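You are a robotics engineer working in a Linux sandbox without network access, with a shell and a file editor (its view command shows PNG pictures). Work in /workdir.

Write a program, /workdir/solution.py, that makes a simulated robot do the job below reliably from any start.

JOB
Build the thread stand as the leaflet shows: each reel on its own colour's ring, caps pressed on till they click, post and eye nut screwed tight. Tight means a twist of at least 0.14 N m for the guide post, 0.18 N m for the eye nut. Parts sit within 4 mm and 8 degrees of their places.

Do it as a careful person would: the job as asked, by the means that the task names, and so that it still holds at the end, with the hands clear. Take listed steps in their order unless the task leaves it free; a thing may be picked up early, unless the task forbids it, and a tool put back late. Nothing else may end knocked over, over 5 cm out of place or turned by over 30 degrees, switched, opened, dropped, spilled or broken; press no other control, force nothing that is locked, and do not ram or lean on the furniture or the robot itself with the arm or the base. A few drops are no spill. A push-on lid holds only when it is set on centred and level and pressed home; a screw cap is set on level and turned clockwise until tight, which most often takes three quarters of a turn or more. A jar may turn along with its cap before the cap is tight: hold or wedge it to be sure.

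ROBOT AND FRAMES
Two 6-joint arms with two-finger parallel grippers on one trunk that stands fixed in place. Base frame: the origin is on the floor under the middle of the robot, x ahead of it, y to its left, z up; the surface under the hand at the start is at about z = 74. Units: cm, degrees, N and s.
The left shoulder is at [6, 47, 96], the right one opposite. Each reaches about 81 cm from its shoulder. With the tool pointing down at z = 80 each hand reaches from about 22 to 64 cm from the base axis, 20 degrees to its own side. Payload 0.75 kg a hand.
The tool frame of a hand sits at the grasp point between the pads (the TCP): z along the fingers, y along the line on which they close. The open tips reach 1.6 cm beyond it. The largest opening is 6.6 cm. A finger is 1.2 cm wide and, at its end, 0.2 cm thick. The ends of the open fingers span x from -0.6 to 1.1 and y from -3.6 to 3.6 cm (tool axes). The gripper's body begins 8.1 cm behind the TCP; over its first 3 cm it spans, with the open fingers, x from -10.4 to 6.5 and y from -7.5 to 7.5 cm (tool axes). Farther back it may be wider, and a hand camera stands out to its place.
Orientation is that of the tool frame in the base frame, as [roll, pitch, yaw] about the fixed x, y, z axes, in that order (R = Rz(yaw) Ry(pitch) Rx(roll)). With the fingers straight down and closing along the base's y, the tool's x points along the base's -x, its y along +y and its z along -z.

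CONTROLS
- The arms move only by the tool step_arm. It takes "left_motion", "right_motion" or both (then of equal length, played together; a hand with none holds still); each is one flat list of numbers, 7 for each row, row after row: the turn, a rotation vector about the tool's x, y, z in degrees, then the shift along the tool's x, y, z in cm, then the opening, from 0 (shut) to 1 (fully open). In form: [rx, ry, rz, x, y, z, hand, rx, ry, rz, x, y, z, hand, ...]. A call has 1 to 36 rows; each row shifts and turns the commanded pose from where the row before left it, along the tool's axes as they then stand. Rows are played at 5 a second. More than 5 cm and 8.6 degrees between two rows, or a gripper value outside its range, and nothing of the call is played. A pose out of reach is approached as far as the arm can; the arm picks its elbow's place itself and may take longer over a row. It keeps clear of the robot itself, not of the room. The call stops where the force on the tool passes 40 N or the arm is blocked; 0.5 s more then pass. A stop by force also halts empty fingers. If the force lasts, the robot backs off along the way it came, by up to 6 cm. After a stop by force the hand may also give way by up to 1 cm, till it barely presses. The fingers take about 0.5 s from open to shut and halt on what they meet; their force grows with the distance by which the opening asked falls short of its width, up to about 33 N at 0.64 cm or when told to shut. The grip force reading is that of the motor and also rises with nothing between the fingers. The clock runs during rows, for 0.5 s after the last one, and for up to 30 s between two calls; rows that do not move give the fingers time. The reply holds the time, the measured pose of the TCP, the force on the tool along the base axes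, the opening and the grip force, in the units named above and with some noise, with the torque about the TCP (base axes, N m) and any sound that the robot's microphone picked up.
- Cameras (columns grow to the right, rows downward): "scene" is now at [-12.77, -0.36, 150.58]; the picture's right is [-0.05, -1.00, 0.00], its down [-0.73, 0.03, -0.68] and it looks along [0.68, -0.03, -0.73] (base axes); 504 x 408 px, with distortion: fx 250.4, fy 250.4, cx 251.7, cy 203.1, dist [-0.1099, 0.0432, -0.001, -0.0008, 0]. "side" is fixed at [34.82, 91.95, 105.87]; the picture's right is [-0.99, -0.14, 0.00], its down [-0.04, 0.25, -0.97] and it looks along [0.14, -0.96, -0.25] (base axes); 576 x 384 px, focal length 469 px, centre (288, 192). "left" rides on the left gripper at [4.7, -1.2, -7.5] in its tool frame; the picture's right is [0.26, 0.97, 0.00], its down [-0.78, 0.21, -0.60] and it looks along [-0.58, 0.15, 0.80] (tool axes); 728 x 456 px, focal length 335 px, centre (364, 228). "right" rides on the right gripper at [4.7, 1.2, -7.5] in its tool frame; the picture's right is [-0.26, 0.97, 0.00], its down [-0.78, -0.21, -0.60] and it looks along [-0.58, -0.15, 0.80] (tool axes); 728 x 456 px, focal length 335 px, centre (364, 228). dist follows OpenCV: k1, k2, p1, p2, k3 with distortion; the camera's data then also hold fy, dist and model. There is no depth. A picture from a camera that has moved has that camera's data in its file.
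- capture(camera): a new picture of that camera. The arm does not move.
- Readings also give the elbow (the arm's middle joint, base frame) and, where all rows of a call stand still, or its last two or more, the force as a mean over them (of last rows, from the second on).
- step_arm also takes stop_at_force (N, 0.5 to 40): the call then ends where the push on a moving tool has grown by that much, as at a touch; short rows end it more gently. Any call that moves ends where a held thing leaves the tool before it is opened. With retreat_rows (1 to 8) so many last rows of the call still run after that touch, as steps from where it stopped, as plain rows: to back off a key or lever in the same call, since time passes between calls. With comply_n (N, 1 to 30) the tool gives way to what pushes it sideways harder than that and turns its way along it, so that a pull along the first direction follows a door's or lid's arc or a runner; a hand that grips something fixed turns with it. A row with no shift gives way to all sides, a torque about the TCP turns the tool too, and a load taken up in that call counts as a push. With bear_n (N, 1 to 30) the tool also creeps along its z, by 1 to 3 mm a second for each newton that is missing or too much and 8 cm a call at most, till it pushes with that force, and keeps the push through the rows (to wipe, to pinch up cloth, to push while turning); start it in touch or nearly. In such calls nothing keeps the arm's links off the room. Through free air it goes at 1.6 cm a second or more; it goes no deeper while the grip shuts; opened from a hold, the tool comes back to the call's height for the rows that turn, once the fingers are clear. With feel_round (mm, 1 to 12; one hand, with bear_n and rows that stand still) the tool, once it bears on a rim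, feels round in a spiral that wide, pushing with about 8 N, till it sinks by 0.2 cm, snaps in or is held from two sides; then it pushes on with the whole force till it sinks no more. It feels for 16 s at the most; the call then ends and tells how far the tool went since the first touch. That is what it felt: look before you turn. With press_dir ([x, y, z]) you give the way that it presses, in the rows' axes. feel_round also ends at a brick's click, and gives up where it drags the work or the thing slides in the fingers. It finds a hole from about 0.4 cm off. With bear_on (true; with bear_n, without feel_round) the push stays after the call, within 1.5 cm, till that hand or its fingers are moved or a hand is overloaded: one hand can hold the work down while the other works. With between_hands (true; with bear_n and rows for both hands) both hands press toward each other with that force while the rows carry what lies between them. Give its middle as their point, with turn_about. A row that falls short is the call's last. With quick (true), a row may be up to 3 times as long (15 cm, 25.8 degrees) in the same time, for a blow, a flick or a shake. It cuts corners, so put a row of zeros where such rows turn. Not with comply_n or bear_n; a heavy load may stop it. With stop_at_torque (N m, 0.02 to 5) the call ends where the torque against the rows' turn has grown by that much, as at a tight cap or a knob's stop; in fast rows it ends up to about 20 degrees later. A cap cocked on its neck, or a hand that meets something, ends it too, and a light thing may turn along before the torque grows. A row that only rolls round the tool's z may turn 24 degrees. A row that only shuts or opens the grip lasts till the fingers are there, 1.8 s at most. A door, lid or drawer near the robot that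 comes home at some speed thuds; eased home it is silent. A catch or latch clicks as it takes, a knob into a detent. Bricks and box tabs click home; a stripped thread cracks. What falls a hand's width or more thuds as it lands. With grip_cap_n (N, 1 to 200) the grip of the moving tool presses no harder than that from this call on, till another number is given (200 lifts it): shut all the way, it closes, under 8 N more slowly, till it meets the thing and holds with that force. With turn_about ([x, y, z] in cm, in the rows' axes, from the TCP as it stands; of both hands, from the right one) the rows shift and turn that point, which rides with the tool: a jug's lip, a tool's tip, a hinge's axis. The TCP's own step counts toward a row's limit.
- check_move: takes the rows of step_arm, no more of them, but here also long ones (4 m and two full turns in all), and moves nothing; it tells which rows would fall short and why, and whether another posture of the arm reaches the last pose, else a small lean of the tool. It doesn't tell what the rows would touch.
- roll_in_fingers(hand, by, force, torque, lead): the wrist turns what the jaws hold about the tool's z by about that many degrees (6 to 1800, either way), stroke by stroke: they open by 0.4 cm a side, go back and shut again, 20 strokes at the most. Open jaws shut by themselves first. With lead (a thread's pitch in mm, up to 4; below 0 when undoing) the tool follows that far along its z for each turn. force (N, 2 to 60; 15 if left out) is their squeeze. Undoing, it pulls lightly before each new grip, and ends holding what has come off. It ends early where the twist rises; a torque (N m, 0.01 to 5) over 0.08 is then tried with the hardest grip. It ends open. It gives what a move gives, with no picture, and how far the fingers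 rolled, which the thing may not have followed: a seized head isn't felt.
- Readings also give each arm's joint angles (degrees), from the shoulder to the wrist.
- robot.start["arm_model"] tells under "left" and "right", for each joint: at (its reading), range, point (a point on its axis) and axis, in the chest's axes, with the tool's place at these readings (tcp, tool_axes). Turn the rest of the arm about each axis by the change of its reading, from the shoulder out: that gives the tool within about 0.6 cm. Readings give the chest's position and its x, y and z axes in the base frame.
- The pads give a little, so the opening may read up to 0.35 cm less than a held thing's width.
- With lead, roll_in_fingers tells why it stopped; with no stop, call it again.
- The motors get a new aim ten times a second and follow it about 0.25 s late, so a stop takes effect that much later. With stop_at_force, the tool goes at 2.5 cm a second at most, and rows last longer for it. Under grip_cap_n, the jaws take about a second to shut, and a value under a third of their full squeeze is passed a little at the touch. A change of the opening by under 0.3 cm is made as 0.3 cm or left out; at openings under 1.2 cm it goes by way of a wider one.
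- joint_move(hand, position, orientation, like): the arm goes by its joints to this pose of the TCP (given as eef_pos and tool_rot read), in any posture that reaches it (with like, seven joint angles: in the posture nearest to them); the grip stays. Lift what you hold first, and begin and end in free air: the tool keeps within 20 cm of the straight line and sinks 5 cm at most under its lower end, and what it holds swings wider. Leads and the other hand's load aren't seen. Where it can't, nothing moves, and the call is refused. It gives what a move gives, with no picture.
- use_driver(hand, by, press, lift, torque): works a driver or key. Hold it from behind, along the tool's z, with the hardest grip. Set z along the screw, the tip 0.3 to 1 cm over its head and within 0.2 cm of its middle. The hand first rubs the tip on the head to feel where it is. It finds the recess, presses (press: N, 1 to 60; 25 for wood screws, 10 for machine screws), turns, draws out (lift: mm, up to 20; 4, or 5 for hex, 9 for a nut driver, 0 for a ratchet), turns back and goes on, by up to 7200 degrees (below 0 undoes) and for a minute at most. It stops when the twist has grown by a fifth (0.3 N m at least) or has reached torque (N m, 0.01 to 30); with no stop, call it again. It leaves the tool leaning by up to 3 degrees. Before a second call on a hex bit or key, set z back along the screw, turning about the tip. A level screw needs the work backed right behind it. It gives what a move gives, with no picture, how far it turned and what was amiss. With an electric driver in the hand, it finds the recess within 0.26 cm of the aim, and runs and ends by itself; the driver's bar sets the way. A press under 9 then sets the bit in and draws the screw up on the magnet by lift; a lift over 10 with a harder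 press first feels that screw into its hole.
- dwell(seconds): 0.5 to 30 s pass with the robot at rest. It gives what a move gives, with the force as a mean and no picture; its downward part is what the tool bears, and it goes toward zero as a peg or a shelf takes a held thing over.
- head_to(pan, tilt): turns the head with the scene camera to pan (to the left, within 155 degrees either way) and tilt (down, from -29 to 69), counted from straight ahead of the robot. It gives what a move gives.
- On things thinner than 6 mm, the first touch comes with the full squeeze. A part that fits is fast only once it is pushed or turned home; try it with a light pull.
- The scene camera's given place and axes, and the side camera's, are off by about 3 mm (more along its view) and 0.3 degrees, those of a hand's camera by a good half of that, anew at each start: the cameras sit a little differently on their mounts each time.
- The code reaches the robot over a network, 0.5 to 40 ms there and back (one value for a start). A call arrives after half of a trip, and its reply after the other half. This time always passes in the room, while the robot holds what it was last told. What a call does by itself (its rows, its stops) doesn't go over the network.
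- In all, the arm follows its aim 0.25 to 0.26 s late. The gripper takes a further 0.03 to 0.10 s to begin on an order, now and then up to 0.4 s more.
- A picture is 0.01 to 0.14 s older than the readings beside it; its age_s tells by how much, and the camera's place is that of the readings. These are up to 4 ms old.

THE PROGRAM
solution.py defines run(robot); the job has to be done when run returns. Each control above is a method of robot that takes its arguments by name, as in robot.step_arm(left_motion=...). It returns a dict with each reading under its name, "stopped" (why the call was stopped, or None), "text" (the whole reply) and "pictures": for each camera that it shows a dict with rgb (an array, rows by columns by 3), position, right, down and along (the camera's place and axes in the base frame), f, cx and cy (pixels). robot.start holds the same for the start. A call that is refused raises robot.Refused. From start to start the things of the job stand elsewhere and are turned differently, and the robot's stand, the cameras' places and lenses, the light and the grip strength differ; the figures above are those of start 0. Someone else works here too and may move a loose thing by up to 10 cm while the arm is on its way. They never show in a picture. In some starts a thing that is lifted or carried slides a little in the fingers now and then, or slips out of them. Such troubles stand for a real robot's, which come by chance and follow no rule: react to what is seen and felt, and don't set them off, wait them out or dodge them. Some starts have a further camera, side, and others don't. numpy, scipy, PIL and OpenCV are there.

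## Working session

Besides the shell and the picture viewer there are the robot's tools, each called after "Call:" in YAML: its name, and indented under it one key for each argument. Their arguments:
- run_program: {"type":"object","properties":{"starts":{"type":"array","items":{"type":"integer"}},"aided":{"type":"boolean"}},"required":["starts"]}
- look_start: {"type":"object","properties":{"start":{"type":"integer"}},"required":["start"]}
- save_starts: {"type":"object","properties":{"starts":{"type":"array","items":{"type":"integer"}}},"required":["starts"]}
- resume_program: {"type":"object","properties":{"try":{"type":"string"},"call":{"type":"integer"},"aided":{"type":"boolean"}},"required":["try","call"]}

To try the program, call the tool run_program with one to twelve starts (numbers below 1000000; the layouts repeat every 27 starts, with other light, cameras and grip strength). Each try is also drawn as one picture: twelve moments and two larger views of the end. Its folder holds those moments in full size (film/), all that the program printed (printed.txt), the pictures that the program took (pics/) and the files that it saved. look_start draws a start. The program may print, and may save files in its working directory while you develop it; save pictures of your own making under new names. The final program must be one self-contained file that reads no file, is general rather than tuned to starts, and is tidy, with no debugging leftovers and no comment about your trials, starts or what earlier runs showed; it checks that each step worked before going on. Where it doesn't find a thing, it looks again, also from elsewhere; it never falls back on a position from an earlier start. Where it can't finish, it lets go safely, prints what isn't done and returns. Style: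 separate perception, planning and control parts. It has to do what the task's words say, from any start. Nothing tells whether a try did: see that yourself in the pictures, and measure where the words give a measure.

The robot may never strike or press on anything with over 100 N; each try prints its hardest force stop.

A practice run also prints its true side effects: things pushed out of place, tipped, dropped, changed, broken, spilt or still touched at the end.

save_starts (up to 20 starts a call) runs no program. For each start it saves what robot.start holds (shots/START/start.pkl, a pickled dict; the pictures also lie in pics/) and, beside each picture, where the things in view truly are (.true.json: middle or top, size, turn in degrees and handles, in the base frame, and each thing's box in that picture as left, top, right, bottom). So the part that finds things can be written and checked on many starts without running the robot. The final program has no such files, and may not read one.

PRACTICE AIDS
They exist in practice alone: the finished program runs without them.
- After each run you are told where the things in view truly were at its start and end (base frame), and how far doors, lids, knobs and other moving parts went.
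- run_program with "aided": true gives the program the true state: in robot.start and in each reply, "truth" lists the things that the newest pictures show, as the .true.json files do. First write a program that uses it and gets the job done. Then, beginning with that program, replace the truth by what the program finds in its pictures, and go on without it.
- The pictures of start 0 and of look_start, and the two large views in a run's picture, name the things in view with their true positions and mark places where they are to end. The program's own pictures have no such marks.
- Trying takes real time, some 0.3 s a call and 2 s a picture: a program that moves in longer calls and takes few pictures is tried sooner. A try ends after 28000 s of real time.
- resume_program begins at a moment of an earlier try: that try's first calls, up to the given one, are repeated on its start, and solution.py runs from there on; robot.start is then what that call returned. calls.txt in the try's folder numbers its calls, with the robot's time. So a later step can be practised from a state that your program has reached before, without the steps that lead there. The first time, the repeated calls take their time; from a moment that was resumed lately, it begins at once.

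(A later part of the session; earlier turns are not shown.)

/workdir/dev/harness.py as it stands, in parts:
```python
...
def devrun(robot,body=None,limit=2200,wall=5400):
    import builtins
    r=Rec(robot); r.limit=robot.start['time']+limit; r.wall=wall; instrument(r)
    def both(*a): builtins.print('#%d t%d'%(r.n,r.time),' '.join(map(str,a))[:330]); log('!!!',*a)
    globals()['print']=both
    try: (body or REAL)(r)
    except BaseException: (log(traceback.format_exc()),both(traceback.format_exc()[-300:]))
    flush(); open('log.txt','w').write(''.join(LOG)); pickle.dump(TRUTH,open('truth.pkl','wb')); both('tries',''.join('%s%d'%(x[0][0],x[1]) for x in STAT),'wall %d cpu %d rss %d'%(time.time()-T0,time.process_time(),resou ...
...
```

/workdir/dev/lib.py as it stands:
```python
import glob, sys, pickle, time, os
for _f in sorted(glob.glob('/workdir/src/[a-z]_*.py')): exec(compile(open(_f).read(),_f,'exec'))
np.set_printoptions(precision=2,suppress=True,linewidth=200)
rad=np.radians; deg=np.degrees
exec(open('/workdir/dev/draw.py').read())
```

```bash
cd /workdir; cat src/p_job.py src/q_work.py
```

```text
# =============================================================================
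# The job
# =============================================================================

class Scout:
    """Both hands, what they know of the bench, and how they find out."""

    def __init__(self, robot):
        self.robot = robot
        self.hands = [Hand(robot, side) for side in SIDES]
        self.chains = [hand.chain for hand in self.hands]
        self.calibration = Calibration(dict(zip(SIDES, self.chains)))
        self.bench = None
        self.album = []     # the hands' pictures of the survey
        self.whim = np.random.default_rng(0)    # so that a second look isn't from where the first one was

    def room(self, *without):
        return Room(self.bench.solids(*without))

    def airspace(self):
        return Room(self.bench.solids() + self.bench.doubtful())

    def parked(self, hand):
        return hand.chain.ideal_joints(hand.chain.shoulder * [1, 1.08, 1] + [25, 0, 8], tool_rot(0.0, 0.0))

    def is_parked(self, hand):
        return np.abs(hand.goal - self.parked(hand)).max() < 0.1

    def park(self, *hands):
        for hand in hands:
            if not (self.is_parked(hand) or hand.travel(self.airspace(), self.parked(hand), 3)):
                raise Trouble(f"the {hand.side} hand found no free way back")

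    def move(self, hand, q, margin=2.5):
        """One hand works at a time, while the other waits at its side of the table."""
        self.park(*[other for other in self.hands if other is not hand])
        if not hand.travel(self.airspace(), q, margin):
            self.park(hand)
            if not hand.travel(self.airspace(), q, margin):
                raise Trouble(f"the {hand.side} hand found no free way")

    def overview(self):
        picture = self.robot.capture(camera="scene")["pictures"]["scene"]
        return View(picture, picture["position"], picture_axes(picture), [s for h in self.hands for s in h.solids()])

    def find_bench(self):
        for hand in self.hands:
            up = rising(hand.chain, hand.goal, max(0.0, 106 - hand.pose()[0][2]))
            hand.opening = Gripper.WIDEST
            hand.follow(np.vstack([up, between(hand.chain, up[-1], self.parked(hand))]))
        for pan, tilt in ((0, 50), (12, 44), (-12, 56)):
            self.robot.head_to(pan=pan, tilt=tilt)
            view = self.overview()
            mat, base = find_mat(view), find_base(view, WORK_MIDDLE, WORK_HALF)
            if mat and base:
                Fit(base, [view], [], [0.5, 0.5, 0.01, 0.001, 0.001, 0.05], (4, 3))
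                self.bench = Bench(mat, base, find_leaflet(view, mat))
                self.bench.loose = self.bench.stocked()
                return
        raise Trouble("the kit isn't to be seen")

    def sight_base(self, view, doubt):
        """Fit the base's rings in a hand's picture; `doubt` is how far off it may seem to be."""
        base = self.bench.base
        seen = find_base(view, base.at[:2], (10 + doubt, 10 + doubt), np.arange(-doubt, doubt + 0.1, 1.0),
                         base.yaw + np.radians(np.arange(-2 * doubt, 2 * doubt + 1, 3)))
        if seen is None:
            return None
        fit = Fit(seen, [view], self.bench.screens(base), [2, 2, 2, 0.1, 0.1, 0.1], (10, 7, 5, 3, 2, 2))
        return fit if fit.support > 0.6 and fit.count > 150 else None

    def calibrate(self, hand):
        """Look at the base from postures that differ widely, the first ones from well above it."""
        for distances, margin, doubt in (((32, 38), 7, 6), ((20, 26, 32), 3, 2)):
            choices = viewpoints(hand.chain, self.airspace(), self.bench.base.at, distances, margin)
            choices = choices[np.abs(choices[:, 3]) < 1.5]
            for q in unlike(choices, hand.goal, 7) if doubt < 6 else choices[np.argsort(effort(hand.goal, choices))[:12:6]]:
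                self.move(hand, q, margin)
                self.album.append(hand.look())
                fit = self.sight_base(self.album[-1], doubt)
                if fit:
                    self.calibration.add(hand.side, self.album[-1], fit)
                    self.bench.base = self.calibration.base
        if len(self.calibration.sightings[hand.side]) < 5:
            raise Trouble(f"the {hand.side} hand can't make out the base")

    def refine_mat(self):
        bench = self.bench
        others = [part for part in bench.loose if part.shape not in (SPINDLE, POST)]
        Fit(bench.mat, [view.update() for view in self.album], bench.screens(), [0.7, 0.7, 0.01, 0.001, 0.001, 0.02], (12, 8, 5, 3))
        bench.loose = bench.stocked() + others

    def look_at(self, place, count=2, distances=(20, 24), slant=0.0):
        """Pictures of a place by one hand, from directions that differ, about `slant` off the upright."""
        room, screens = self.airspace(), [s for s in self.bench.screens() if s.gap(place) > 0.3]
        probes = place + np.vstack([circle(1.2, 0, 6)[0], [0, 0, 0]])
        options = []
        for hand in self.hands:
            q = viewpoints(hand.chain, room, place, distances, 2.5, (-30, -15, 0, 15, 30))
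            eyes = np.reshape([hand.chain.eye(one)[0] for one in q], (-1, 3))
            aslant = 3 * np.square(np.arccos(unit(eyes - place)[:, 2]) - slant) + 0.5 * self.whim.random(len(q))
            cost = effort(hand.goal, q) + aslant + 2 * self.is_parked(hand)
            for i in np.argsort(cost)[:40]:
                hidden = 8 * np.any([screen.hides(probes, eyes[i]) for screen in screens], 0).mean()
                options.append((cost[i] + hidden, hidden + aslant[i] / 2, hand, q[i], unit(eyes[i] - place)))
        views = []
        while options and len(views) < count:
            _, _, hand, q, sight = min(options, key=lambda option: option[0])
            self.move(hand, q)
            views.append(hand.look())
            options = [(effort(q, o[3]) + o[1], *o[1:]) for o in options if o[2] is hand and angle_between(o[4], sight) > 0.33]
        return views

    def showing(self, views, point):
        """Those of the views that have the point well in sight."""
        around = [screen for screen in self.bench.screens() if screen.gap(point) > 1.5]
        return [view for view in views if view.shows(point[None], around, border=35)[0]]

    def recheck(self, views, place):
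        """Follow the known parts round a place in these pictures.  Gives those that are gone."""
        bench, gone = self.bench, []
        for part in bench.loose:
            if np.linalg.norm((part.at - place)[:2]) < 12 and self.showing(views, part.at):
                fit = follow_up(part, self.showing(views, part.at), bench)
                if fit.clear:
                    part.at, part.rot = fit.thing.at, fit.thing.rot
                elif fit.count > 40:
                    gone.append(part)
        bench.loose = [part for part in bench.loose if part not in gone]
        bench.lost += gone
        return gone

    def notice(self, views, place):
        """Bring what is known of the loose parts round a place up to date."""
        bench = self.bench
        leads = [(2, part.kind, part.at) for part in self.recheck(views, place)]
        for view in views:
            search = Search(view, bench, place[:2], (14, 14), 0.25)
            leads += [(value, kind, at) for kind in bench.missing() for value, at in search.spots(kind, 3) if value > 0.2]
        leads += [(0, kind, place) for kind in bench.missing()]
        tried, found = [], []
        for _, kind, at in sorted(leads, key=lambda lead: -lead[0]):
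            fresh = all(k != kind or np.linalg.norm(at - a) > 1.2 for k, a in tried)
            if fresh and bench.base.inside(at) < 0 and self.showing(views, at) and all(p.gap(at) > 0.2 for p in bench.loose):
                tried.append((kind, at))
                found.append(identify(kind, self.showing(views, at), bench, at, 1.8))
        for part in bench.lost:
            if np.linalg.norm((part.at - place)[:2]) < 12:
                if part.shape in (SPINDLE, POST) and part.axis[2] > 0.9:
                    fit = find_standing(part.shape, views, bench, part.along(0), 11)
                    found.append((fit.support * fit.clear, fit.thing))
                if bench.base.inside(place) > -1:
                    found.append(identify(part.kind, views, bench, bench.base.at + UP, 7, on_base=True))
        for score, part in sorted(found, key=lambda entry: -entry[0]):
            if score > 0.45 and part.kind in bench.missing() and not any(map(part.overlaps, bench.parts())):
                bench.add(part)

    def study(self, place):
        views = self.look_at(place)
        if views:
            self.notice(views, place)
        return views

    def hunt(self):
        """Find the parts whose places aren't known: first where the head's camera sees
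        their colours, then wherever else they could lie.  Gives the pictures taken."""
        bench, views = self.bench, []
        self.park(*self.hands)
        search = Search(self.overview(), bench, WORK_MIDDLE, WORK_HALF, 0.3)
        leads = [(value, kind, at) for kind in bench.missing() for value, at in search.spots(kind)]
        leads += [(0.15, part.kind, bench.base.at + UP) for part in bench.lost]
        for x, y in zip(*grid(np.arange(29.0, 68, 12.5), np.arange(-45.0, 46, 15))):
            at = np.array([x, y, Bench.FELT + 1])
            hidden = 1 - search.clear[np.linalg.norm(search.points - at, axis=-1) < 9].mean()
            near = max([1 - np.linalg.norm((part.at - at)[:2]) / 30 for part in bench.lost] + [0])
            if all(sheet.gap(at) > 0 for sheet in bench.leaflet):
                leads.append((0.05 * (hidden + near), None, at))
        last = self.hands[1].pose()[0]
        while bench.missing():
            leads = [(value, kind, at) for value, kind, at in leads
                     if kind is None or kind in bench.missing() and all(part.gap(at) > 1.0 for part in bench.loose)]
            if not leads:
                break
            likely = min(0.5, 0.8 * max(value for value, _, _ in leads))
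            lead = min((lead for lead in leads if lead[0] >= likely),
                       key=lambda lead: np.linalg.norm(lead[2] - last) + 40 * (lead[2][1] * last[1] < 0))
            last = lead[2]
            leads = [other for other in leads if np.linalg.norm(other[2] - last) > 2]
            views += self.study(last)
        return views

    def refit_base(self, views):
        """Follow the base, with all that is on it, to where these pictures show it."""
        base = copy.copy(self.bench.base)
        fit = Fit(base, views, self.bench.screens(self.bench.base) + self.carried(views[-1]),
                  [0.3, 0.3, 0.2, 0.006, 0.006, 0.03], (14, 9, 5, 3, 2))
        if fit.count > 40 and fit.support < 0.45:
            self.relocate_base()
            raise Trouble("the base wasn't where it had been")
        if fit.count > 40:
            self.bench.move_base(base)

    def carried(self, view):
        return [hand.held.placed(*hand.chain.pose(view.q)) for hand in self.hands if hand.held]

    def relocate_base(self):
        """Find the base anew, first with the head's camera and then with a hand's."""
        bench = self.bench
        self.park(*self.hands)
        bench.move_base(find_base(self.overview(), WORK_MIDDLE, WORK_HALF, bench=bench) or bench.base)
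        for _ in range(3):
            for view in self.look_at(bench.base.at + 1.5 * UP, 1, (26, 30)):
                yaws = bench.base.yaw + np.radians(np.arange(-12, 13, 3))
                bench.move_base(find_base(view, bench.base.at[:2], (15, 15), yaws=yaws, bench=bench) or bench.base)
                fit = Fit(copy.copy(bench.base), [view], bench.screens(bench.base),
                          [0.6, 0.6, 0.2, 0.004, 0.004, 0.06], (14, 10, 7, 5, 3, 2))
                if fit.support > 0.55 and fit.count > 70:
                    bench.move_base(Base([*fit.thing.at[:2], Bench.BASE_TOP], rot_z(fit.thing.yaw)))
                    return
        raise Trouble("the base isn't to be seen")

    def trace(self):
        """Find out what became of the parts that have gone missing."""
        bench = self.bench
        for part in bench.lost[:]:
            if part in bench.lost:
                self.study(np.r_[part.at[:2], bench.floor(part.at) + 1])
        if bench.lost:
            self.hunt()
        bench.lost = []

    def survey(self):
        self.calibration.add_place(self.bench.base, 0.6)
        for hand in self.hands:
            self.calibrate(hand)
        self.refine_mat()
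        self.album += self.hunt()
        self.refine_mat()
        return True


class Mover(Scout):
    """Takes things and sets them down."""

    def laden(self):
        """The hand that holds a part, if any."""
        return next((hand for hand in self.hands if hand.held), None)

    def reach_for(self, hand, part, hold, q, room):
        """Bring the open fingers round a part, following it by sight."""
        hand.opening = opening_for(part.shape)
        p, R = hand.chain.pose(q)
        back = standoff(hand.chain, room, self.room(), q, hand.opening, 4.5)
        self.move(hand, hand.chain.solve(p + back, R))
        planned, views = copy.copy(part), []
        for away in (1.8, 0):
            views.append(hand.look())
            fit = follow_up(part, views, self.bench)
            if not fit.clear:
                self.bench.loose.remove(part)
                self.bench.lost.append(part)
                raise Trouble(f"the {part.shape.name} wasn't where it had been")
            part.at, part.rot = fit.thing.at, fit.thing.rot
            if np.linalg.norm(part.at - planned.at) > 1.2 or angle_between(part.axis, planned.axis) > 0.25:
                raise Trouble(f"the {part.shape.name} lies otherwise than planned for")
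            p, R = tool_for(hold, part, R)
            hand.line(p + away * unit(back), R, 1.2)
        hand.trim(p, R, Gripper.PAD, 0.1, 0.12, tries=5)

    def take(self, hand, part, hold, q, room):
        self.reach_for(hand, part, hold, q, room)
        p, R = hand.pose()
        held = part.placed(-R.T @ p, R.T)
        hand.held = Part(part.shape, held.at * [1, 0, 1], held.axis * [1, 0, 1], part.kind)
        self.bench.loose.remove(part)
        hand.clicked = False
        hand.grip(0)
        self.check_grip(hand)
        hand.line(p + 3.5 * UP, R, 1.0)
        self.check_held(hand, hand.look(), 0.15)

    def check_grip(self, hand):
        if not hand.has_part():
            raise Trouble(f"the {hand.held.shape.name} isn't between the fingers as it should be")

    def check_held(self, hand, view, doubt=0.05):
        self.check_grip(hand)
        hand.held = held_in(view, hand.held, doubt)

    def let_go(self, hand):
        """Open the fingers and draw them back.  Gives the part, which counts as lost till it is seen."""
        hand.relax()
        part = hand.held.placed(*hand.pose())
        self.bench.lost.append(part)
        hand.held = None
        hand.grip(opening_for(part.shape))
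        self.draw_back(hand, part)
        return part

    def draw_back(self, hand, part):
        p, R = hand.pose()
        back = standoff(hand.chain, self.room(part), Room(self.bench.solids() + [part]), hand.q, hand.opening, 4.5)
        if hand.chain.slack(hand.chain.solve(p + back, R)) > -0.05:
            hand.line(p + back, R, 1.2)
        else:
            hand.follow(rising(hand.chain, hand.q, 4.5, 1.2))

    def set_down(self, hand, rest, q):
        p, R = hand.chain.pose(q)
        self.move(hand, hand.chain.solve(p + 2.5 * UP, R))
        self.check_held(hand, hand.look())
        p, R = tool_for(hand.held, rest, R)
        hand.line(p + 0.4 * UP, R, 1.0)
        hand.trim(p + 0.4 * UP, R, hand.held.at, 0.3, 0.2, tries=5)
        hand.peck(hand.held.at, rest.at[2] - 0.45)
        part = self.let_go(hand)
        fit = follow_up(part, [hand.look()], self.bench)
        if fit.clear:
            self.bench.lost.remove(part)
            self.bench.add(fit.thing)
        else:
            self.trace()

    def fetch(self, parts, seat, avoid):
        """Take the handiest of the parts.  Gives the hand and the plan for the part."""
        plans = []
        for part in parts:
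            relay = Relay(self.chains, self.bench, part, seat, avoid)
            plans.append((*relay.first(part, direct=len(parts) > 1), part, relay))
        cost, arm, hold, q, part, relay = min(plans, key=lambda plan: plan[0])
        if cost > 2.5 and len(parts) > 1:
            cost, arm, hold, q, part, relay = min(((*r.first(p), p, r) for *_, p, r in plans), key=lambda plan: plan[0])
        if not np.isfinite(cost):
            self.study(part.at)
            raise Trouble(f"no hand can get at the {part.shape.name}")
        self.take(self.hands[arm], part, hold, q, relay.room)
        if seat:
            seat.holds.append((arm, hold.axis))
        return self.hands[arm], relay

    def carry(self, parts, seat=None, avoid=None):
        """Bring the held part, or else one of these, a stage on.  Gives the hand and the
        joints for the seat once the part is held so that it can go there."""
        hand = self.laden()
        if hand:
            relay = Relay(self.chains, self.bench, hand.held, seat if seat and seat.kind == hand.held.kind else None, avoid)
        else:
            hand, relay = self.fetch(parts, seat, avoid)
        q, rest = relay.then(hand.chain, hand.held)
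        if rest is None:
            return hand, q
        self.set_down(hand, rest, q)
        return None

    def haul(self, stops):
        """Draw the base over the mat by its stud."""
        bench = self.bench
        rooms, plans = [self.room(bench.base, *bench.mounted())] * len(stops) + [self.room(bench.base)] * 2, []
        heading, lean = grid(np.radians(np.arange(0, 360, 15)), np.radians(np.arange(-36, 37, 6)))
        R = tool_rot(heading, lean)
        for hand in self.hands:
            cost = np.abs(lean) + 0.02 * np.linalg.norm(stops[-1] - hand.chain.shoulder)
            for room, at in zip(rooms, (*stops, bench.base.at + 6 * UP, bench.base.at)):
                q = hand.chain.solve(at + 0.45 * UP - R @ Gripper.PAD, R)
                cost = cost + np.where(hand.chain.slack(q) > 0.1, 0.05 * np.abs(q[:, 3]), np.inf)
                cost = cost + np.where(room.clearance(hand.chain, q, 2.4, 1.0) > 0.5, 0, np.inf)
            plans.append((cost.min(), hand, R[cost.argmin()]))
        cost, hand, R = min(plans, key=lambda plan: plan[0])
        if not np.isfinite(cost):
            raise Trouble("no hand can draw the base nearer")

        def over_stud(height):
            return bench.base.at + height * UP - R @ Gripper.PAD

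        hand.opening = 2.4
        self.move(hand, hand.chain.solve(over_stud(6), R))
        self.refit_base([hand.look()])
        hand.line(over_stud(0.45), R, 1.2)
        hand.trim(over_stud(0.45), R, Gripper.PAD, 0.1, 0.12, tries=5)
        try:
            if abs(hand.grip(0) - 2 * STUD.radius) > 0.3:
                raise Trouble("the fingers missed the base's stud")
            for stop in stops:
                hand.draw(Gripper.PAD, R, stop + 0.45 * UP, 0.6 if stop is stops[-1] else 1.5)
        finally:
            hand.relax()
            bench.move_base(Base([*hand.place(Gripper.PAD)[:2], Bench.BASE_TOP], bench.base.rot))
            hand.grip(2.4)
            hand.line(hand.pose()[0] + 5 * UP, step=1.5)
            self.relocate_base()

    def bring_base_near(self):
        """The hands can stand upright, as screwing needs, only over the near part of the mat."""
        bench = self.bench
        if is_handy(bench.base.at, self.chains, 2.0 if bench.mounted() else 1.2):
            return True
        stops = haul_plan(bench, self.chains)
        parts, avoid = in_the_way(bench, self.chains, stops)
        if parts or self.laden():
            self.carry(parts[:1], avoid=avoid)
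        else:
            self.haul(stops)
        return False
```

```bash
cd /workdir; cat src/r_build.py src/s_main.py; cat dev/harness.py
```

```text
class Builder(Mover):
    """Puts the parts into their seats."""

    PLAY = {SPINDLE: 0.3, REEL: 0.5, CAP: 0.4, POST: 0.82, DISC: 0.35, NUT: 0.68}   # how high a part may stay when it is in
    SEARCH = 0.11 * np.array([(0, 0), (0, 0), (1, 0), (-1, 0), (0, 1), (0, -1), (1, 1), (-1, -1), (1, -1), (-1, 1),
                              (2, 0), (-2, 0), (0, 2), (0, -2)])
    SCREW_HOLD = {POST: 11.6, NUT: 0.45}    # the fingertips' height over the part's lower end
    SCREW_AXIS = np.array([0.45, 0, 1.5])   # the point of the tool that stays on the screw's axis
    STROKE = np.radians(150)                # how far the wrist turns to either side
    TIGHT = {POST: 0.14, NUT: 0.18}         # N m
    FREE = 0.06                             # the most twist that a part needs while it runs freely

    def sight_seat(self, hand, seat, views):
        """Take a picture, and find in it the seat and the part that is to go there."""
        views.append(hand.look())
        self.check_held(hand, views[-1])
        self.refit_base(views[-2:])
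        if seat.host:
            host = copy.copy(seat.host.part)
            screens = self.bench.screens(seat.host.part) + self.carried(views[-1])
            fit = Fit(host, views[-2:], screens, [0.1, 0.1, 0.03, 0.02, 0.02, 0.001], (6, 4, 3, 2))
            if fit.support > 0.4:
                seat.host.part = host

    def push_in(self, hand, seat, touches):
        """Lower the held part from just over the seat's mouth.  True if it went in.  A nut
        goes in only a little, so `touches` gathers the heights at which it has met the post."""
        tip, mouth = hand.held.along(0), seat.mouth()[2]
        hand.peck(tip, mouth - 0.6)
        if seat.shape is NUT:
            touches.append(hand.place(Gripper.PAD)[2])
            return touches[-1] < max(touches) - 0.12
        if hand.place(tip)[2] > mouth - 0.12:
            return False
        for _ in range(1 + (seat.shape is CAP)):
            hand.bear(tip, mouth - seat.depth, seat.push, lambda: hand.clicked, 0.8 if seat.shape is REEL else 0.35)
            hand.relax()
            if hand.clicked:
                return True
        if seat.push > 10:
            self.check_held(hand, hand.look())
        return hand.place(hand.held.along(0))[2] < mouth - seat.depth + self.PLAY[seat.shape]

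    def start_thread(self, hand):
        """Turn the part as it is held, as far as the hand can, and try it with a light
        pull.  False if that brings it off again."""
        tip = hand.held.along(0)
        room = self.room(*[part for part in self.bench.mounted() if part.shape in (POST, DISC)])
        path = hand.chain.solve(*turning(hand.pose()[1], tip, hand.place(tip), np.radians(200), 0.1))
        good = (hand.chain.slack(path) > 0.02) & (room.clearance(hand.chain, path, hand.width, 0.8) > 0.3)
        path = path[np.logical_and.accumulate(good)]
        if len(path) < 6:
            return True
        hand.follow(path, free=False, press=2)
        height = hand.place(tip)[2]
        hand.peck(tip, height + 0.8)
        return hand.place(tip)[2] < height + 0.4

    def enter(self, hand, seat, q):
        """Get the held part into its seat, feeling round the place where that is seen."""
        R = hand.chain.pose(q)[1]
        hand.held = Part(seat.shape, hand.held.at, hand.held.axis * np.sign((R @ hand.held.axis)[2]), seat.kind)

        def over(shift):
            return tool_for(hand.held, seat.filled(seat.depth).placed(shift, np.eye(3)), R)

        p, R = over(0.4 * UP)
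        room, views, touches = self.room(), [], []
        back = standoff(hand.chain, room, room, hand.chain.solve(p, R), hand.width, 2.2, hand.held)
        self.move(hand, hand.chain.solve(p + back, R))
        self.sight_seat(hand, seat, views)
        hand.clicked, seat.unsure, seat.pressed, seat.twists = False, True, False, []
        for ahead, aside in [(0, 0.55)] * (seat.shape is NUT) + list(self.SEARCH):
            dip = hand.dip(hand.held.along(0))
            hand.line(*over(-0.4 * dip), 1.0)
            self.sight_seat(hand, seat, views)
            toward = unit((seat.mouth() - views[-1].at) * [1, 1, 0])
            p, R = over(ahead * toward + aside * np.cross(UP, toward) - 0.4 * dip)
            if hand.trim(p, R, hand.held.along(0), 0.15 if seat.shape is REEL or aside > 0.5 else 0.05, 0.22, dip):
                seat.pressed = self.push_in(hand, seat, touches) and (seat.shape not in self.TIGHT or self.start_thread(hand))
            if seat.pressed:
                return
            hand.relax()
            hand.line(hand.pose()[0] + (seat.mouth()[2] + 1.0 - hand.place(hand.held.along(0))[2]) * UP, step=0.6)
        raise Trouble(f"the {seat.shape.name} won't go in")

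    def inspect(self, seat, views=()):
        """Note what the pictures show in a seat, taking more of them if need be.  A part
        that isn't in as it should be counts as loose.  True if it is in."""
        home = seat.filled()

        def is_there(fit):
            return fit.clear and (seat.pressed or fit.support > 0.55)

        def is_in(fit):
            threaded = seat.pressed and seat.shape in self.TIGHT
            return is_there(fit) and (threaded or fit.thing.at[2] < home.at[2] + self.PLAY[seat.shape])

        fit = seen_in(seat, views) if views else None
        if not (fit and is_in(fit)):
            fit = seen_in(seat, self.look_at(home.along(seat.shape.length), 2, (16, 20), 0.6))
        if seat.part:
            self.bench.lost.append(seat.part)
        seat.part, seat.unsure = None, False
        if is_in(fit) and (seat.pressed or seat.shape is not CAP):
            seat.part = seat.filled(max(0.0, fit.thing.at[2] - home.at[2]) * (seat.shape in self.TIGHT))
            seat.done = seat.shape not in self.TIGHT
            self.bench.settle()
        elif is_there(fit):
            self.bench.add(fit.thing)
        return bool(seat.part)

    def insert(self, hand, seat, q):
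        self.enter(hand, seat, q)
        self.let_go(hand)
        if not self.inspect(seat, [hand.look()]):
            raise Trouble(f"the {seat} isn't seen in its place")

    def tighten(self, hand, least, idle):
        """Turn on with the whole grip, a little at a time, till the twist is well over the
        least or the fingers have slid over one of the part's ridges.  Gives the highest twist."""
        hand.grip(0)
        peak = 0
        for count in range(12):
            if peak > least + 0.1 or hand.goal[5] > self.STROKE + 0.25 or count > 6 and peak < self.FREE:
                break
            hand.turn(self.SCREW_AXIS, np.radians(3))
            if hand.twist() - idle > peak:
                peak = max(peak, hand.twist(3) - idle)
        return peak

    def stroke(self, hand, shape, idle, press):
        """One turn of the wrist with a grip that slips before it strains the thread.  `idle`
        gathers the twists read while the part runs freely.  True if it stops doing so."""
        if all(abs(hand.grip(0, 20) - 2 * shape.radius) > 0.35 for _ in range(2)):
            raise Trouble(f"the fingers missed the {shape.name}")
        while hand.goal[5] < self.STROKE - 0.1:
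            hand.turn(self.SCREW_AXIS, min(np.radians(44), self.STROKE - hand.goal[5]), 0.015, press)
            if hand.twist() - np.median(idle) > self.FREE:
                return True
            idle.append(hand.twist())
        return False

    def screw_pose(self, hand, seat, roll, height=0.0):
        """The tool pose that has the fingers round the part in a seat, with the wrist at this roll."""
        R = tool_rot(math.atan2(*(seat.mouth() - hand.chain.shoulder)[1::-1]) - roll, 0.0)
        return seat.part.along(self.SCREW_HOLD[seat.shape]) + height * UP - R @ self.SCREW_AXIS, R

    def drive(self, hand, seat):
        """Run the part down its thread, stroke by stroke, and have a go at tightening it."""
        idle = []
        for count in range(14):
            roll = -0.3 if seat.twists else -self.STROKE - 0.1
            hand.turn(self.SCREW_AXIS, roll - 0.05 - hand.goal[5])
            hand.trim(*self.screw_pose(hand, seat, roll), self.SCREW_AXIS, 0.08, 0.15)
            hand.turn(self.SCREW_AXIS, 0.1)
            if not idle:
                idle.append(max(0.08, hand.twist(3)))
            if seat.twists or self.stroke(hand, seat.shape, idle, 0 if count else 2):
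                peak = self.tighten(hand, self.TIGHT[seat.shape], np.median(idle))
                seat.twists = seat.twists + [peak] if peak > self.FREE else []
            if seat.twists:
                return
            hand.grip(opening_for(seat.shape))
            seat.part.at[2] = max(seat.filled().at[2], seat.part.at[2] - 0.08)
        raise Trouble(f"the {seat} doesn't get tight")

    def screw(self, seat):
        """Turn a part that has been started on its thread.  It counts as tight once the twist is
        well over the least; the more goes it has taken, the smaller is the margin asked for."""
        if len(seat.twists) > 7:
            raise Trouble(f"the fingers slip on the {seat} before it is tight")
        hand = min(self.hands, key=lambda hand: np.linalg.norm(seat.mouth() - hand.chain.shoulder))
        hand.opening = opening_for(seat.shape)
        self.move(hand, hand.joints_for(*self.screw_pose(hand, seat, 0, 4)))
        view = hand.look()
        self.refit_base([view])
        fit = seen_in(seat, [view])
        if fit.clear:
            seat.part = Part(seat.shape, [*fit.thing.at[:2], seat.part.at[2]], UP, seat.kind)
        elif self.inspect(seat):
            self.move(hand, hand.joints_for(*self.screw_pose(hand, seat, 0, 4)))
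        else:
            raise Trouble(f"the {seat} has come off")
        hand.line(*self.screw_pose(hand, seat, 0), 1.2)
        try:
            self.drive(hand, seat)
        finally:
            hand.relax()
            hand.grip(opening_for(seat.shape))
            self.draw_back(hand, seat.part)
        if not self.inspect(seat, [hand.look()]) or seat.part.at[2] > seat.filled().at[2] + 0.35:
            seat.twists = []
            raise Trouble(f"the {seat} sticks before it is home")
        seat.part = seat.filled()
        seat.done = max(seat.twists) > self.TIGHT[seat.shape] + max(0.02, 0.11 - 0.03 * len(seat.twists))

    def install(self, seat):
        """One stage of the work on a seat.  True once that is done."""
        parts = [part for part in self.bench.loose if part.kind == seat.kind]
        if seat.done:
            return True
        if seat.part:
            self.screw(seat)
        elif parts or self.laden():
            ready = self.carry(parts, seat)
            if ready:
                self.insert(ready[0], seat, ready[1])
        else:
            self.hunt()
            if all(part.kind != seat.kind for part in self.bench.loose) and not self.inspect(seat):
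                raise Trouble(f"no {seat.shape.name} is to be found")
        return seat.done


class Job(Builder):
    """Goes through the leaflet's steps and deals with what goes wrong."""

    PATIENCE = 10   # setbacks that are borne at one seat
    SHIFT = 3600    # seconds after which no more work is begun

    def recover(self):
        """Get the hands clear, and find out how things stand after a setback."""
        unsure = [seat for seat in self.bench.seats if seat.unsure]
        for hand in self.hands:
            hand.relax()
            if hand.held and unsure and hand.clicked:
                unsure[0].pressed = True
                self.let_go(hand)
            elif hand.held and not hand.has_part():
                self.let_go(hand)
            elif not self.is_parked(hand):
                hand.follow(rising(hand.chain, hand.goal, 3))
        for seat in unsure:
            if self.laden():
                self.carry([])
            self.inspect(seat)
        if not self.laden():
            self.trace()

    def persist(self, stage, *arguments, until=SHIFT):
        """Repeat a stage of work till it says that it is done."""
        setbacks, upset = 0, False
        while max(hand.reply["time"] for hand in self.hands) < until:
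            try:
                if upset:
                    self.recover()
                upset = False
                if stage(*arguments):
                    return
            except Trouble as trouble:
                setbacks, upset = setbacks + 1, True
                if setbacks > self.PATIENCE:
                    raise
                print(f"Setback: {trouble}.")
        raise Trouble("the work takes too long")

    def build(self):
        self.find_bench()
        self.persist(self.survey)
        for seat in self.bench.seats:
            if seat.shape not in (DISC, NUT):
                self.persist(self.bring_base_near)
            self.persist(self.install, seat)

    def leave(self):
        """Set down what is still held, and take the hands away."""
        hand = self.laden()
        if hand:
            q, rest = Relay(self.chains, self.bench, hand.held).then(hand.chain, hand.held)
            self.set_down(hand, rest, q)
        self.park(*self.hands)
        return True


def run(robot):
    job = Job(robot)
    try:
        job.build()
    except Trouble as trouble:
        print(f"Giving up: {trouble}.")
    if job.bench is None:
        print("Not done: the whole stand.")
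        return
    try:
        job.persist(job.leave, until=np.inf)
    except Trouble as trouble:
        print(f"The hands aren't clear: {trouble}.")
    undone = [str(seat) for seat in job.bench.seats if not seat.done]
    print("Not done: " + ", ".join(undone) + "." if undone else "The thread stand is built.")
exec(open('/workdir/dev/lib.py').read())
import traceback,time,resource
T0=time.time(); TRUTH=[]; SEEN={}
class Rec:
    def __init__(s,robot): s.r=robot; s.start=robot.start; s.Refused=robot.Refused; s.n=0; s.truth=None; s.time=0; s.log=[]; s.limit=1e9
    wall=1e9; job=None
    def watch(s,truth):
        TRUTH.append((s.n,s.time,truth))
        for t in truth:
            if not isinstance(t,dict) or 'centre' not in t: continue
            c=np.array(t['centre']); old=SEEN.setdefault(t['name'],[])
            if all(np.linalg.norm(c-o)>0.8 for o in old):
                old.append(c); near=bool(s.job) and any(np.linalg.norm(h.pose()[0]-c)<10 and h.held for h in s.job.hands)
                if not near and s.job and len(s.job.album)>8 and s.job.bench.base.inside(c)<0 and all(np.linalg.norm(p.at-c)>0.8 for p in s.job.bench.loose+s.job.bench.lost): log('      TRUTH #%d'%s.n,t['name'],c.tolist(),t.get('tilt'))
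    def __getattr__(s,n):
        def f(**k):
            r=getattr(s.r,n)(**k); s.n+=1
            if n!='capture':
                s.time=r['time']
                x=[l for l in r['text'].split('\n') if not l.startswith(('left_','right_','chest','head','time','left joints','right joints'))]
                if x or r['stopped']: log('   #%d'%s.n,n,r['stopped'],str(x)[:200])
                if s.time>getattr(s,'limit'): raise SystemExit('time limit')
                if time.time()-T0>s.wall: raise SystemExit('wall limit')
            elif r.get('truth'):
                try: s.watch(r['truth'])
                except Exception as e: log('watch',repr(e))
            if n!='capture' and r.get('truth') and TRUTH[-1:] and r['truth']!=TRUTH[-1][2] or n!='capture' and r.get('truth') and not TRUTH:
                try: s.watch(r['truth'])
                except Exception as e: log('watch',repr(e))
            return r
        return f
def fmt(v): return '['+' '.join('%.2f'%x for x in v)+']'
def dump(w,name):
    r=w.robot; w.robot=None
    for h in w.hands: h.robot=None; h.reply={k:v for k,v in h.reply.items() if k not in('pictures','truth')}
    al=w.album; w.album=[]
    def plain(o):
        if isinstance(o,Shape): return ('shape',o.name)
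        if isinstance(o,type) and o.__module__ not in('numpy','builtins') or isinstance(o,type) and o.__name__ in globals(): return ('class',o.__name__)
    class P(pickle.Pickler):
        def persistent_id(s,o): return plain(o)
    P(open(name,'wb')).dump((r.n,{k:v for k,v in w.__dict__.items() if not callable(v)}))
    w.robot=r; w.album=al
    for h in w.hands: h.robot=r
def undump(name,r,cls):
    class U(pickle.Unpickler):
        def persistent_load(s,i): return globals()[i[1].upper()] if i[0]=='shape' else globals().get(i[1]) or getattr(np.random,i[1])
    n,d=U(open(name,'rb')).load(); w=cls.__new__(cls); w.__dict__.update(d); w.robot=r
    for h in w.hands:
        h.robot=r
        if 'aim' in h.__dict__: h.command=h.chain.ideal_pose(h.__dict__.pop('aim'))
    if r: r.n=n
    return w
SHOTS=[]
def shot(view,things,solids,text,**k):
    SHOTS.append(overlay(view,things,solids,size=260,text=text,**k))
def flush():
    for i in range(0,len(SHOTS),30): sheet(SHOTS[i:i+30],6,'sheet%d.jpg'%(i//30))
def instrument(r):
    g=globals()
    def wrap(cls,name,before=None,after=None):
        f=getattr(cls,name)
        def h(self,*a,**k):
            if before: before(self,*a)
            out=f(self,*a,**k)
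            if after: after(self,out,*a)
            return out
        setattr(cls,name,h)
    def lean(c,q): return int(deg(math.acos(min(1,-c.pose(q)[1][2,2]))))
    def pitch(h): return int(deg(math.atan2(-h.axis[0],-h.axis[2])))
    T=lambda:'#%d t%d'%(r.n,r.time); S={}
    def parts(ps): return [(p.kind,p.at.round(1).tolist(),int(deg(math.acos(np.clip(p.axis[2],-1,1))))) for p in ps]
    wrap(Scout,'find_bench',lambda s:setattr(r,'job',s))
    wrap(Scout,'relocate_base',None,lambda s,o:log(T(),'relocated',fmt(s.bench.base.at),'%.1f'%deg(s.bench.base.yaw)))
    wrap(Mover,'take',lambda s,h,p,hold,q,room:log(T(),'take',p.kind,h.side,fmt(p.at),fmt(p.axis),'lean',lean(h.chain,q),'pitch',pitch(hold),'hold',fmt(hold.at)),
         lambda s,o,h,*a:log('    held',fmt(h.held.at),pitch(h.held),'w',h.width))
    wrap(Mover,'set_down',lambda s,h,rest,q:log(T(),'set_down',fmt(rest.at),fmt(rest.axis),'lean',lean(h.chain,q)),lambda s,o,*a:log('    left',parts(s.bench.loose[-1:])))
    wrap(Scout,'study',lambda s,p:S.update(l=list(s.bench.loose)),lambda s,o,p:log(T(),'study',fmt(p),len(o),'+',parts([x for x in s.bench.loose if x not in S['l']]),'-',parts([x for x in S['l'] if x not in s.bench.loose]),'missing',s.bench.missing()))
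    wrap(Scout,'survey',None,lambda s,o:(log(T(),'surveyed'),dump(s,'surveyed.pkl')))
    wrap(Mover,'haul',lambda s,st:log(T(),'haul',fmt(s.bench.base.at),[fmt(x) for x in st]),lambda s,o,st:log('    base',fmt(s.bench.base.at)))
    wrap(Builder,'install',lambda s,seat:dump(s,'at_%d.pkl'%r.n))
    wrap(Builder,'enter',lambda s,h,seat,q:(S.update(n=0),log(T(),'enter',seat,'lean',lean(h.chain,q))),lambda s,o,h,seat,q:STAT.append((seat.shape.name[:3],S['n'])))
    wrap(Builder,'screw',lambda s,seat:log(T(),'screw',seat,'lift %.2f'%(seat.part.at[2]-seat.filled().at[2])))
    wrap(Builder,'stroke',lambda s,h,sh,f,pr:(S.update(sh=sh),log('   ',T(),'stroke',fmt(h.place(s.SCREW_AXIS)),'idle %.2f'%np.median(f),end='')),lambda s,o,h,*a:log(' ->',o,'j6 %.0f'%deg(h.q[5]),'w',h.width))
    wrap(Hand,'twist',None,lambda s,o,*a:(a or S.get('tw')!=r.n) and (S.update(tw=r.n),log(' %s%.2f'%('*'*bool(a),o)+(yaw() if S.get('tight') else ''),end='')))
    def yaw():
        d={x['name']:x for x in TRUTH[-1][2]} if TRUTH else {}
        try: return '/%d'%((d['eye nut']['yaw']-d['guide post']['yaw'] if S.get('sh') is NUT else d['guide post']['yaw']-d['thread stand base']['yaw'])%360)
        except Exception: return ''
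    wrap(Builder,'tighten',lambda s,h,l,idle:(S.update(tight=1),log('    TIGHTEN idle %.2f'%idle,end='')),lambda s,o,h,*a:(S.update(tight=0),log(' peak %.2f grip %.0f'%(o,h.reply[h.side+'_gripper_force']))))
    def threaded(s,o,h): log('      thread',o,'j6 %.0f -> %.0f'%(S['j6'],deg(h.q[5])),'pull %.2f'%(h.pose()[0][2]-S.get('z0',0)))
    wrap(Builder,'start_thread',lambda s,h:S.update(j6=deg(h.q[5])),threaded)
    wrap(Hand,'peck',lambda h,*a:S.update(z0=h.pose()[0][2]))
    def undo(s):
        seat=s.bench.seats[-1]; h=s.hands[1]; h.opening=opening_for(NUT); S.update(tight=1,sh=NUT)
        s.move(h,h.joints_for(*s.screw_pose(h,seat,0,4))); fit=seen_in(seat,[h.look()]); seat.part.at[:2]=fit.thing.at[:2]
        h.line(*s.screw_pose(h,seat,0),1.2); h.trim(*s.screw_pose(h,seat,0),s.SCREW_AXIS,0.08,0.15); log('UNDO',end=''); h.turn(s.SCREW_AXIS,-0.1); h.twist(4); h.grip(0)
        for k in range(36):
            h.turn(s.SCREW_AXIS,-rad(1 if k<14 else 2.5)); h.twist()
        log(''); h.relax(); h.grip(4); s.draw_back(h,seat.part)
    if UNDO: wrap(Job,'build',None,lambda s,o:undo(s))
    wrap(Job,'recover',lambda s:log(T(),'recover',[(h.side,h.width,h.held and h.held.kind) for h in s.hands]))
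    wrap(Hand,'trim',None,lambda s,o,*a:o or log('      trim failed',T()))
    def rel(h,seat):
        e=h.place(h.held.along(0))-seat.mouth(); ra=unit((seat.mouth()-h.chain.shoulder)*[1,1,0]); return 'r %.2f t %.2f z %.2f'%(e@ra,e@np.cross(UP,ra),e[2])
    wrap(Builder,'push_in',lambda s,h,seat,rim:(S.update(seat=seat,n=S.get('n',0)+1),log('   ',T(),'hover',rel(h,seat),end='')),lambda s,o,h,seat,rim:(log(' | end',rel(h,seat),o,'sunk %.2f'%(max(rim)-rim[-1]) if rim else ''),S.update(seat=None)))
    wrap(Hand,'peck',None,lambda h,o,*a:S.get('seat') and log(' | peck',rel(h,S['seat']),end=''))
    wrap(Hand,'bear',None,lambda h,o,*a:log(' | bear',rel(h,S['seat']),'Fz %.0f'%h.force[2],end=''))
    def sighted(s,o,h,seat,views):
        if len(views)==2: shot(views[-1],[h.held.placed(*views[-1].chain.pose(views[-1].q)),seat.host.part if seat.host else s.bench.base],[],'#%d %s'%(r.n,seat.kind),centre=seat.mouth(),w=int(3*335/np.linalg.norm(seat.mouth()-views[-1].at)))
    wrap(Builder,'sight_seat',None,sighted)
    hi=g['held_in']
    def held_in(view,held,*a):
        out=hi(view,held,*a); d=out.at-held.at
        if np.abs(d).max()>0.15 or out is held or angle_between(out.axis,held.axis)>0.07: log('      in hand',T(),'UNSEEN' if out is held else 'moved',fmt(d),'%.1f deg'%deg(angle_between(out.axis,held.axis))); shot(view,[out.placed(*view.chain.pose(view.q))],[],'#%d held'%r.n)
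        return out
    g['held_in']=held_in
    fu=g['follow_up']
    def follow_up(part,views,bench,*a):
        out=fu(part,views,bench,*a)
        if not a and (not out.clear or np.linalg.norm(part.at-out.thing.at)>0.45): log('      follow_up',part.kind,'%.2f/%d'%(out.support,out.count),fmt(out.thing.at-part.at)); shot(views[-1],[out.thing],bench.screens(part),'#%d follow %.2f'%(r.n,out.support))
        return out
    g['follow_up']=follow_up
    si=g['seen_in']
    def seen_in(seat,views):
        out=si(seat,views); log('    seen',seat,'%.2f/%d'%(out.support,out.count),fmt(out.thing.at-seat.filled().at),'%.1f'%deg(angle_between(out.thing.axis,UP)))
        if out.support<0.55 or not out.clear: shot(views[-1],[out.thing],seat.bench.screens(seat.part),'#%d seen %.2f'%(r.n,out.support))
        return out
    g['seen_in']=seen_in
STAT=[]; LOG=[]; UNDO=False
def log(*a,end='\n'): LOG.append(' '.join(map(str,a))+end)
def devrun(robot,body=None,limit=2200,wall=5400):
    import builtins
    r=Rec(robot); r.limit=robot.start['time']+limit; r.wall=wall; instrument(r)
    def both(*a): builtins.print('#%d t%d'%(r.n,r.time),' '.join(map(str,a))[:330]); log('!!!',*a)
    globals()['print']=both
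    try: (body or REAL)(r)
    except BaseException: (log(traceback.format_exc()),both(traceback.format_exc()[-300:]))
    flush(); open('log.txt','w').write(''.join(LOG)); pickle.dump(TRUTH,open('truth.pkl','wb')); both('tries',''.join('%s%d'%(x[0][0],x[1]) for x in STAT),'wall %d cpu %d rss %d'%(time.time()-T0,time.process_time(),resource.getrusage(0).ru_maxrss/1000))
REAL=run
import json
from PIL import Image
def loadview(f,C,width=4):
    p={k:(np.array(v) if isinstance(v,list) else v) for k,v in json.load(open(f)).items()}; p['rgb']=np.array(Image.open(f[:-4]+'png').convert('RGB')); side=f[:-5].split('_')[-1]
    if side not in C: return View(p,p['position'],picture_axes(p))
    c=C[side]; R=picture_axes(p)@c.eye_rot.T; return HandView(p,c,c.ideal_joints(p['position']-R@c.eye_at,R),width)
```

```bash
cd /workdir; cat dev/mock.py; (OMP_NUM_THREADS=1 timeout 570 python dev/mock.py "[0,1,2,3,4,5,6,7,8,9,10,11]" 1 > /tmp/m1.txt 2>&1 &) ; OMP_NUM_THREADS=1 timeout 570 python dev/mock.py "[16,17,15,13,14,12,18,19,20,21,22]" 1 > /tmp/m2.txt 2>&1; cat /tmp/m1.txt /tmp/m2.txt | cut -c1-420
```

```text
exec(open('/workdir/dev/harness.py').read())
exec(open('/workdir/dev/p1.py').read().split('def lean(')[0])
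import types
class Mock:
    class Refused(Exception): pass
    def __init__(s,st):
        s.start=st; s.r={k:v for k,v in st.items() if k!='pictures'}; s.c={x:Chain(st,x) for x in SIDES}
        s.cmd={x:tool_reading(st,x) for x in SIDES}; s.q={x:s.c[x].ideal_joints(*s.cmd[x]) for x in SIDES}; s.grip=0.72; s.tw=0.1; s.floor=None
    def step_arm(s,**k):
        side='left' if 'left_motion' in k else 'right'; rows=np.reshape(k[side+'_motion'],(-1,7)); c=s.c[side]; p,R=s.cmd[side]; text=''
        assert 1<=len(rows)<=36; m=3 if k.get('quick') else 1
        for row in rows:
            assert np.linalg.norm(row[:3])<=8.6*m and np.linalg.norm(row[3:6])<=5*m and 0<=row[6]<=1,row
            p,R=p+R@row[3:6],R@exp_rot(rad(row[:3])); a=c.ideal_joints(p,R); s.q[side]=np.clip(s.q[side],a-Hand.FRICTION,a+Hand.FRICTION)
            if np.linalg.norm(c.ideal_pose(a)[0]-p)>0.3: text='out of reach'
        s.cmd[side]=(p,R); P,Q=c.ideal_pose(s.q[side])
        if text: s.cmd[side]=(P,Q)
        s.r=dict(s.r,**{side+'_eef_pos':P,side+'_tool_rot':Rotation.from_matrix(Q).as_euler('xyz',degrees=True),side+'_grip_width':6.6*row[6] or s.grip,side+'_moment':-s.tw*Q[:,2],'text':text,'time':s.r['time']+0.2*len(rows)+0.5})
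        return s.r
class F:
    def __init__(s,t,*a): s.thing=t; s.support=0.9; s.count=200; s.clear=True
def go(n,slide=0):
    chains,B=layout(n); st=pickle.load(open(f'/workdir/shots/{n}/start.pkl','rb')); m=Mock(st); g=globals(); rng=np.random.default_rng(n+100*slide); C=collections.Counter()
    for p in B.loose if slide>1 else ():
        for _ in range(30 if p.shape not in (SPINDLE,POST) and rng.random()<0.4 else 0):
            q=Part(p.shape,p.at+rng.uniform(2,10)*level(rng.uniform(0,7)),rot_z(rng.normal()*0.5)@p.axis,p.kind); d=q.dots(0.5); fl=B.floor(d)
            if np.ptp(fl)>0 or q.at[0]<26: continue
            q.at[2]+=fl[0]-d[:,2].min()
            if Room(B.solids(p)).above(np.c_[d[:,:2],fl],1.0).min()>-0.1: p.at,p.rot=q.at,q.rot; break
    class J(Job):
        def find_bench(s):
            s.bench=B
            for h in s.hands: h.follow(between(h.chain,h.goal,s.parked(h)))
        def survey(s): return True
        def refit_base(s,v): pass
        def relocate_base(s): pass
        def study(s,p): log('study'); return []
        def hunt(s): raise SystemExit('hunt')
        def take(s,h,p,*a): m.grip=2*p.shape.radius-0.1; C[p.kind]+=1; Job.take(s,h,p,*a); m.grip=0.72 if not B.mounted() and False else m.grip
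        def haul(s,st): m.grip=0.72; Job.haul(s,st)
        def stroke(s,h,sh,*a): C['st']+=1; m.tw=0.1 if C['st']%5 else 0.33; o=Job.stroke(s,h,sh,*a); m.tw=0.1; return o
        def tighten(s,*a): m.tw=0.33; o=Job.tighten(s,*a); m.tw=0.1; return o
        def push_in(s,h,seat,t):
            if t: t.append(t[0]+0.3)
            return Job.push_in(s,h,seat,t)
        def start_thread(s,h): a=h.goal[5]; Job.start_thread(s,h); C['~'+h.held.kind[0]]=deg(h.goal[5]-a); return True
        def move(s,h,q,*a):
            try: Job.move(s,h,q,*a)
            except Trouble:
                R=s.airspace(); sys.stdout.write('NOWAY %s %s from %s lean %d to %s lean %d ups %s\n'%(h.side,h.held and h.held.kind,h.pose()[0],deg(math.acos(-h.pose()[1][2,2])),h.chain.pose(q)[0],deg(math.acos(-h.chain.pose(q)[1][2,2])),[[(int(h.chain.pose(l[-1])[0][2]),round(float(R.clearance(h.chain,l[-1:],4,1.0,h.held)[0]),1)) for l in (rising(h.chain,x,k) for k in (0,5,13,22))] for x in (h.goal,q)])); raise
    Hand.look=lambda h:types.SimpleNamespace(at=h.chain.eye(h.q)[0],q=h.q,chain=h.chain)
    def held_in(v,held,doubt):
        if slide and doubt>0.1:
            T=rot_y(rng.normal()*0.07*(0.3 if held.shape is POST else 1)); return Part(held.shape,Gripper.PAD+T@(held.at-Gripper.PAD)+rng.normal(size=3)*[0.08,0,0.08],T@held.axis,held.kind)
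        return held
    g.update(Fit=F,follow_up=lambda p,v,b,*a:F(rested(p,b,p.at+UP) or p),held_in=held_in,seen_in=lambda seat,v:F(seat.filled()))
    out=[]; g['print']=lambda *a:out.append(' '.join(map(str,a))[9:70]); t=time.process_time(); j=J(m)
    try: j.build(); j.persist(j.leave,until=np.inf)
    except (Trouble,SystemExit) as e: out.append('GIVEUP %s'%e)
    sys.stdout.write('%d t%d cpu%d rss%d takes %s %s\n'%(n,m.r['time'],time.process_time()-t,resource.getrusage(0).ru_maxrss/1000,' '.join('%s%d'%(k[:2],v) for k,v in C.items()),out)); sys.stdout.flush()
for n in eval(sys.argv[1]): go(n,int(sys.argv[2]))
0 t903 cpu49 rss268 takes te2 sp4 gr2 bl1 si2 ca4 po1 ~p161 st10 di1 nu2 ~n162 []
1 t817 cpu38 rss268 takes sp4 gr1 te1 bl1 si1 ca4 po1 ~p155 st10 di1 nu2 ~n154 []
2 t805 cpu37 rss281 takes sp4 bl1 si1 gr1 te1 ca4 po1 ~p154 st10 di1 nu2 ~n155 []
3 t855 cpu54 rss281 takes ca5 sp5 gr1 bl1 si1 te1 po1 ~p155 st10 di1 nu2 ~n194 []
4 t811 cpu41 rss281 takes sp4 si1 bl1 te1 gr1 ca4 po1 ~p154 st10 di1 nu2 ~n155 []
5 t952 cpu55 rss281 takes te2 si2 ca5 sp4 gr2 bl1 po1 ~p161 st10 di1 nu3 ~n96 []
6 t938 cpu46 rss281 takes te2 si2 gr2 sp4 bl2 ca5 po1 ~p164 st10 di1 nu2 ~n162 []
7 t861 cpu41 rss291 takes si2 sp4 gr1 bl1 te1 ca5 po1 ~p161 st10 di1 nu2 ~n163 []
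8 t900 cpu44 rss291 takes gr2 ca5 sp4 bl1 si1 te1 po1 ~p162 st10 di1 nu3 ~n154 []
9 t886 cpu42 rss296 takes si2 sp4 te1 gr1 bl1 ca5 po1 ~p162 st10 di1 nu3 ~n163 []
10 t930 cpu47 rss296 takes te2 gr2 sp4 bl2 si1 ca6 po1 ~p164 st10 di1 nu2 ~n162 []
16 t852 cpu45 rss273 takes si2 sp4 bl1 gr1 te2 ca4 po1 ~p162 st10 di1 nu2 ~n198 []
17 t894 cpu50 rss279 takes si2 gr2 ca5 sp4 te1 bl2 po1 ~p162 st10 di1 nu1 ~n163 []
15 t926 cpu67 rss281 takes te2 ca6 sp5 gr1 bl1 si1 po1 ~p162 st10 di1 nu2 ~n198 []
13 t852 cpu52 rss281 takes te2 ca5 sp4 gr1 bl1 si1 po1 ~p162 st10 di1 nu2 ~n163 []
14 t900 cpu44 rss281 takes te2 si2 gr2 sp4 bl1 ca4 po1 ~p161 st10 di1 nu2 ~n162 []
12 t869 cpu38 rss287 takes sp4 gr2 bl1 si1 te1 ca4 po1 ~p162 st10 di1 nu3 ~n163 []
18 t858 cpu41 rss287 takes sp4 gr1 bl1 si1 te1 ca5 po1 ~p163 st10 di1 nu3 ~n163 []
19 t882 cpu41 rss287 takes te2 ca5 sp4 gr1 bl1 si1 po1 ~p163 st10 di1 nu3 ~n81 []
20 t884 cpu43 rss296 takes te2 gr2 sp4 bl1 si1 ca4 po1 ~p161 st10 di1 nu3 ~n193 []
21 t906 cpu43 rss296 takes sp4 gr2 bl1 si1 te1 ca6 po1 ~p155 st10 di1 nu2 ~n155 []
22 t896 cpu49 rss301 takes si2 gr3 sp4 bl1 te1 ca5 po1 ~p162 st10 di1 nu2 ~n155 []
```

```bash
cd /workdir; (OMP_NUM_THREADS=1 timeout 570 python dev/mock.py "[11,23,24,25,26]" 1 > /tmp/m1.txt 2>&1 &) ; OMP_NUM_THREADS=1 timeout 570 python dev/mock.py "[1,9,16,15,6]" 2 > /tmp/m2.txt 2>&1; sleep 5; cat /tmp/m1.txt /tmp/m2.txt | cut -c1-420
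cat > solution.py <<'E'
exec(open('/workdir/dev/harness.py').read().replace('UNDO=False','UNDO=True'))
def run(robot): devrun(robot,limit=2900,wall=6600)
E
cp -r src src_021
```

```text
11 t870 cpu58 rss261 takes ca5 sp4 gr1 te1 bl2 si1 po1 ~p162 st10 di1 nu3 ~n162 []
23 t886 cpu61 rss269 takes ca5 sp4 gr2 bl1 si1 te1 po1 ~p162 st10 di1 nu3 ~n155 []
24 t805 cpu40 rss279 takes sp4 si1 bl1 te1 gr1 ca4 po1 ~p155 st10 di1 nu2 ~n154 []
25 t856 cpu45 rss279 takes si2 ca5 sp4 te1 gr1 bl1 po1 ~p164 st10 di1 nu2 ~n199 []
26 t905 cpu48 rss279 takes te2 ca5 sp4 gr1 bl2 si1 po1 ~p162 st10 di1 nu2 ~n103 []

1 t860 cpu51 rss262 takes sp4 gr2 te1 bl1 si1 ca4 po1 ~p155 st10 di1 nu3 ~n155 []
9 t880 cpu55 rss280 takes si2 sp4 te2 gr1 bl1 ca5 po1 ~p162 st10 di1 nu2 ~n184 ['the reel lies otherwise than planned for.']
16 t841 cpu51 rss280 takes si2 sp4 bl1 gr1 te2 ca4 po1 ~p162 st10 di1 nu2 ~n197 []
15 t902 cpu66 rss285 takes te2 ca7 sp4 gr1 bl1 si1 po1 ~p162 st10 di1 nu2 ~n196 []
6 t971 cpu56 rss285 takes te2 gr2 sp5 bl2 si1 ca5 po1 ~p164 st10 di1 nu3 ~n162 []
```

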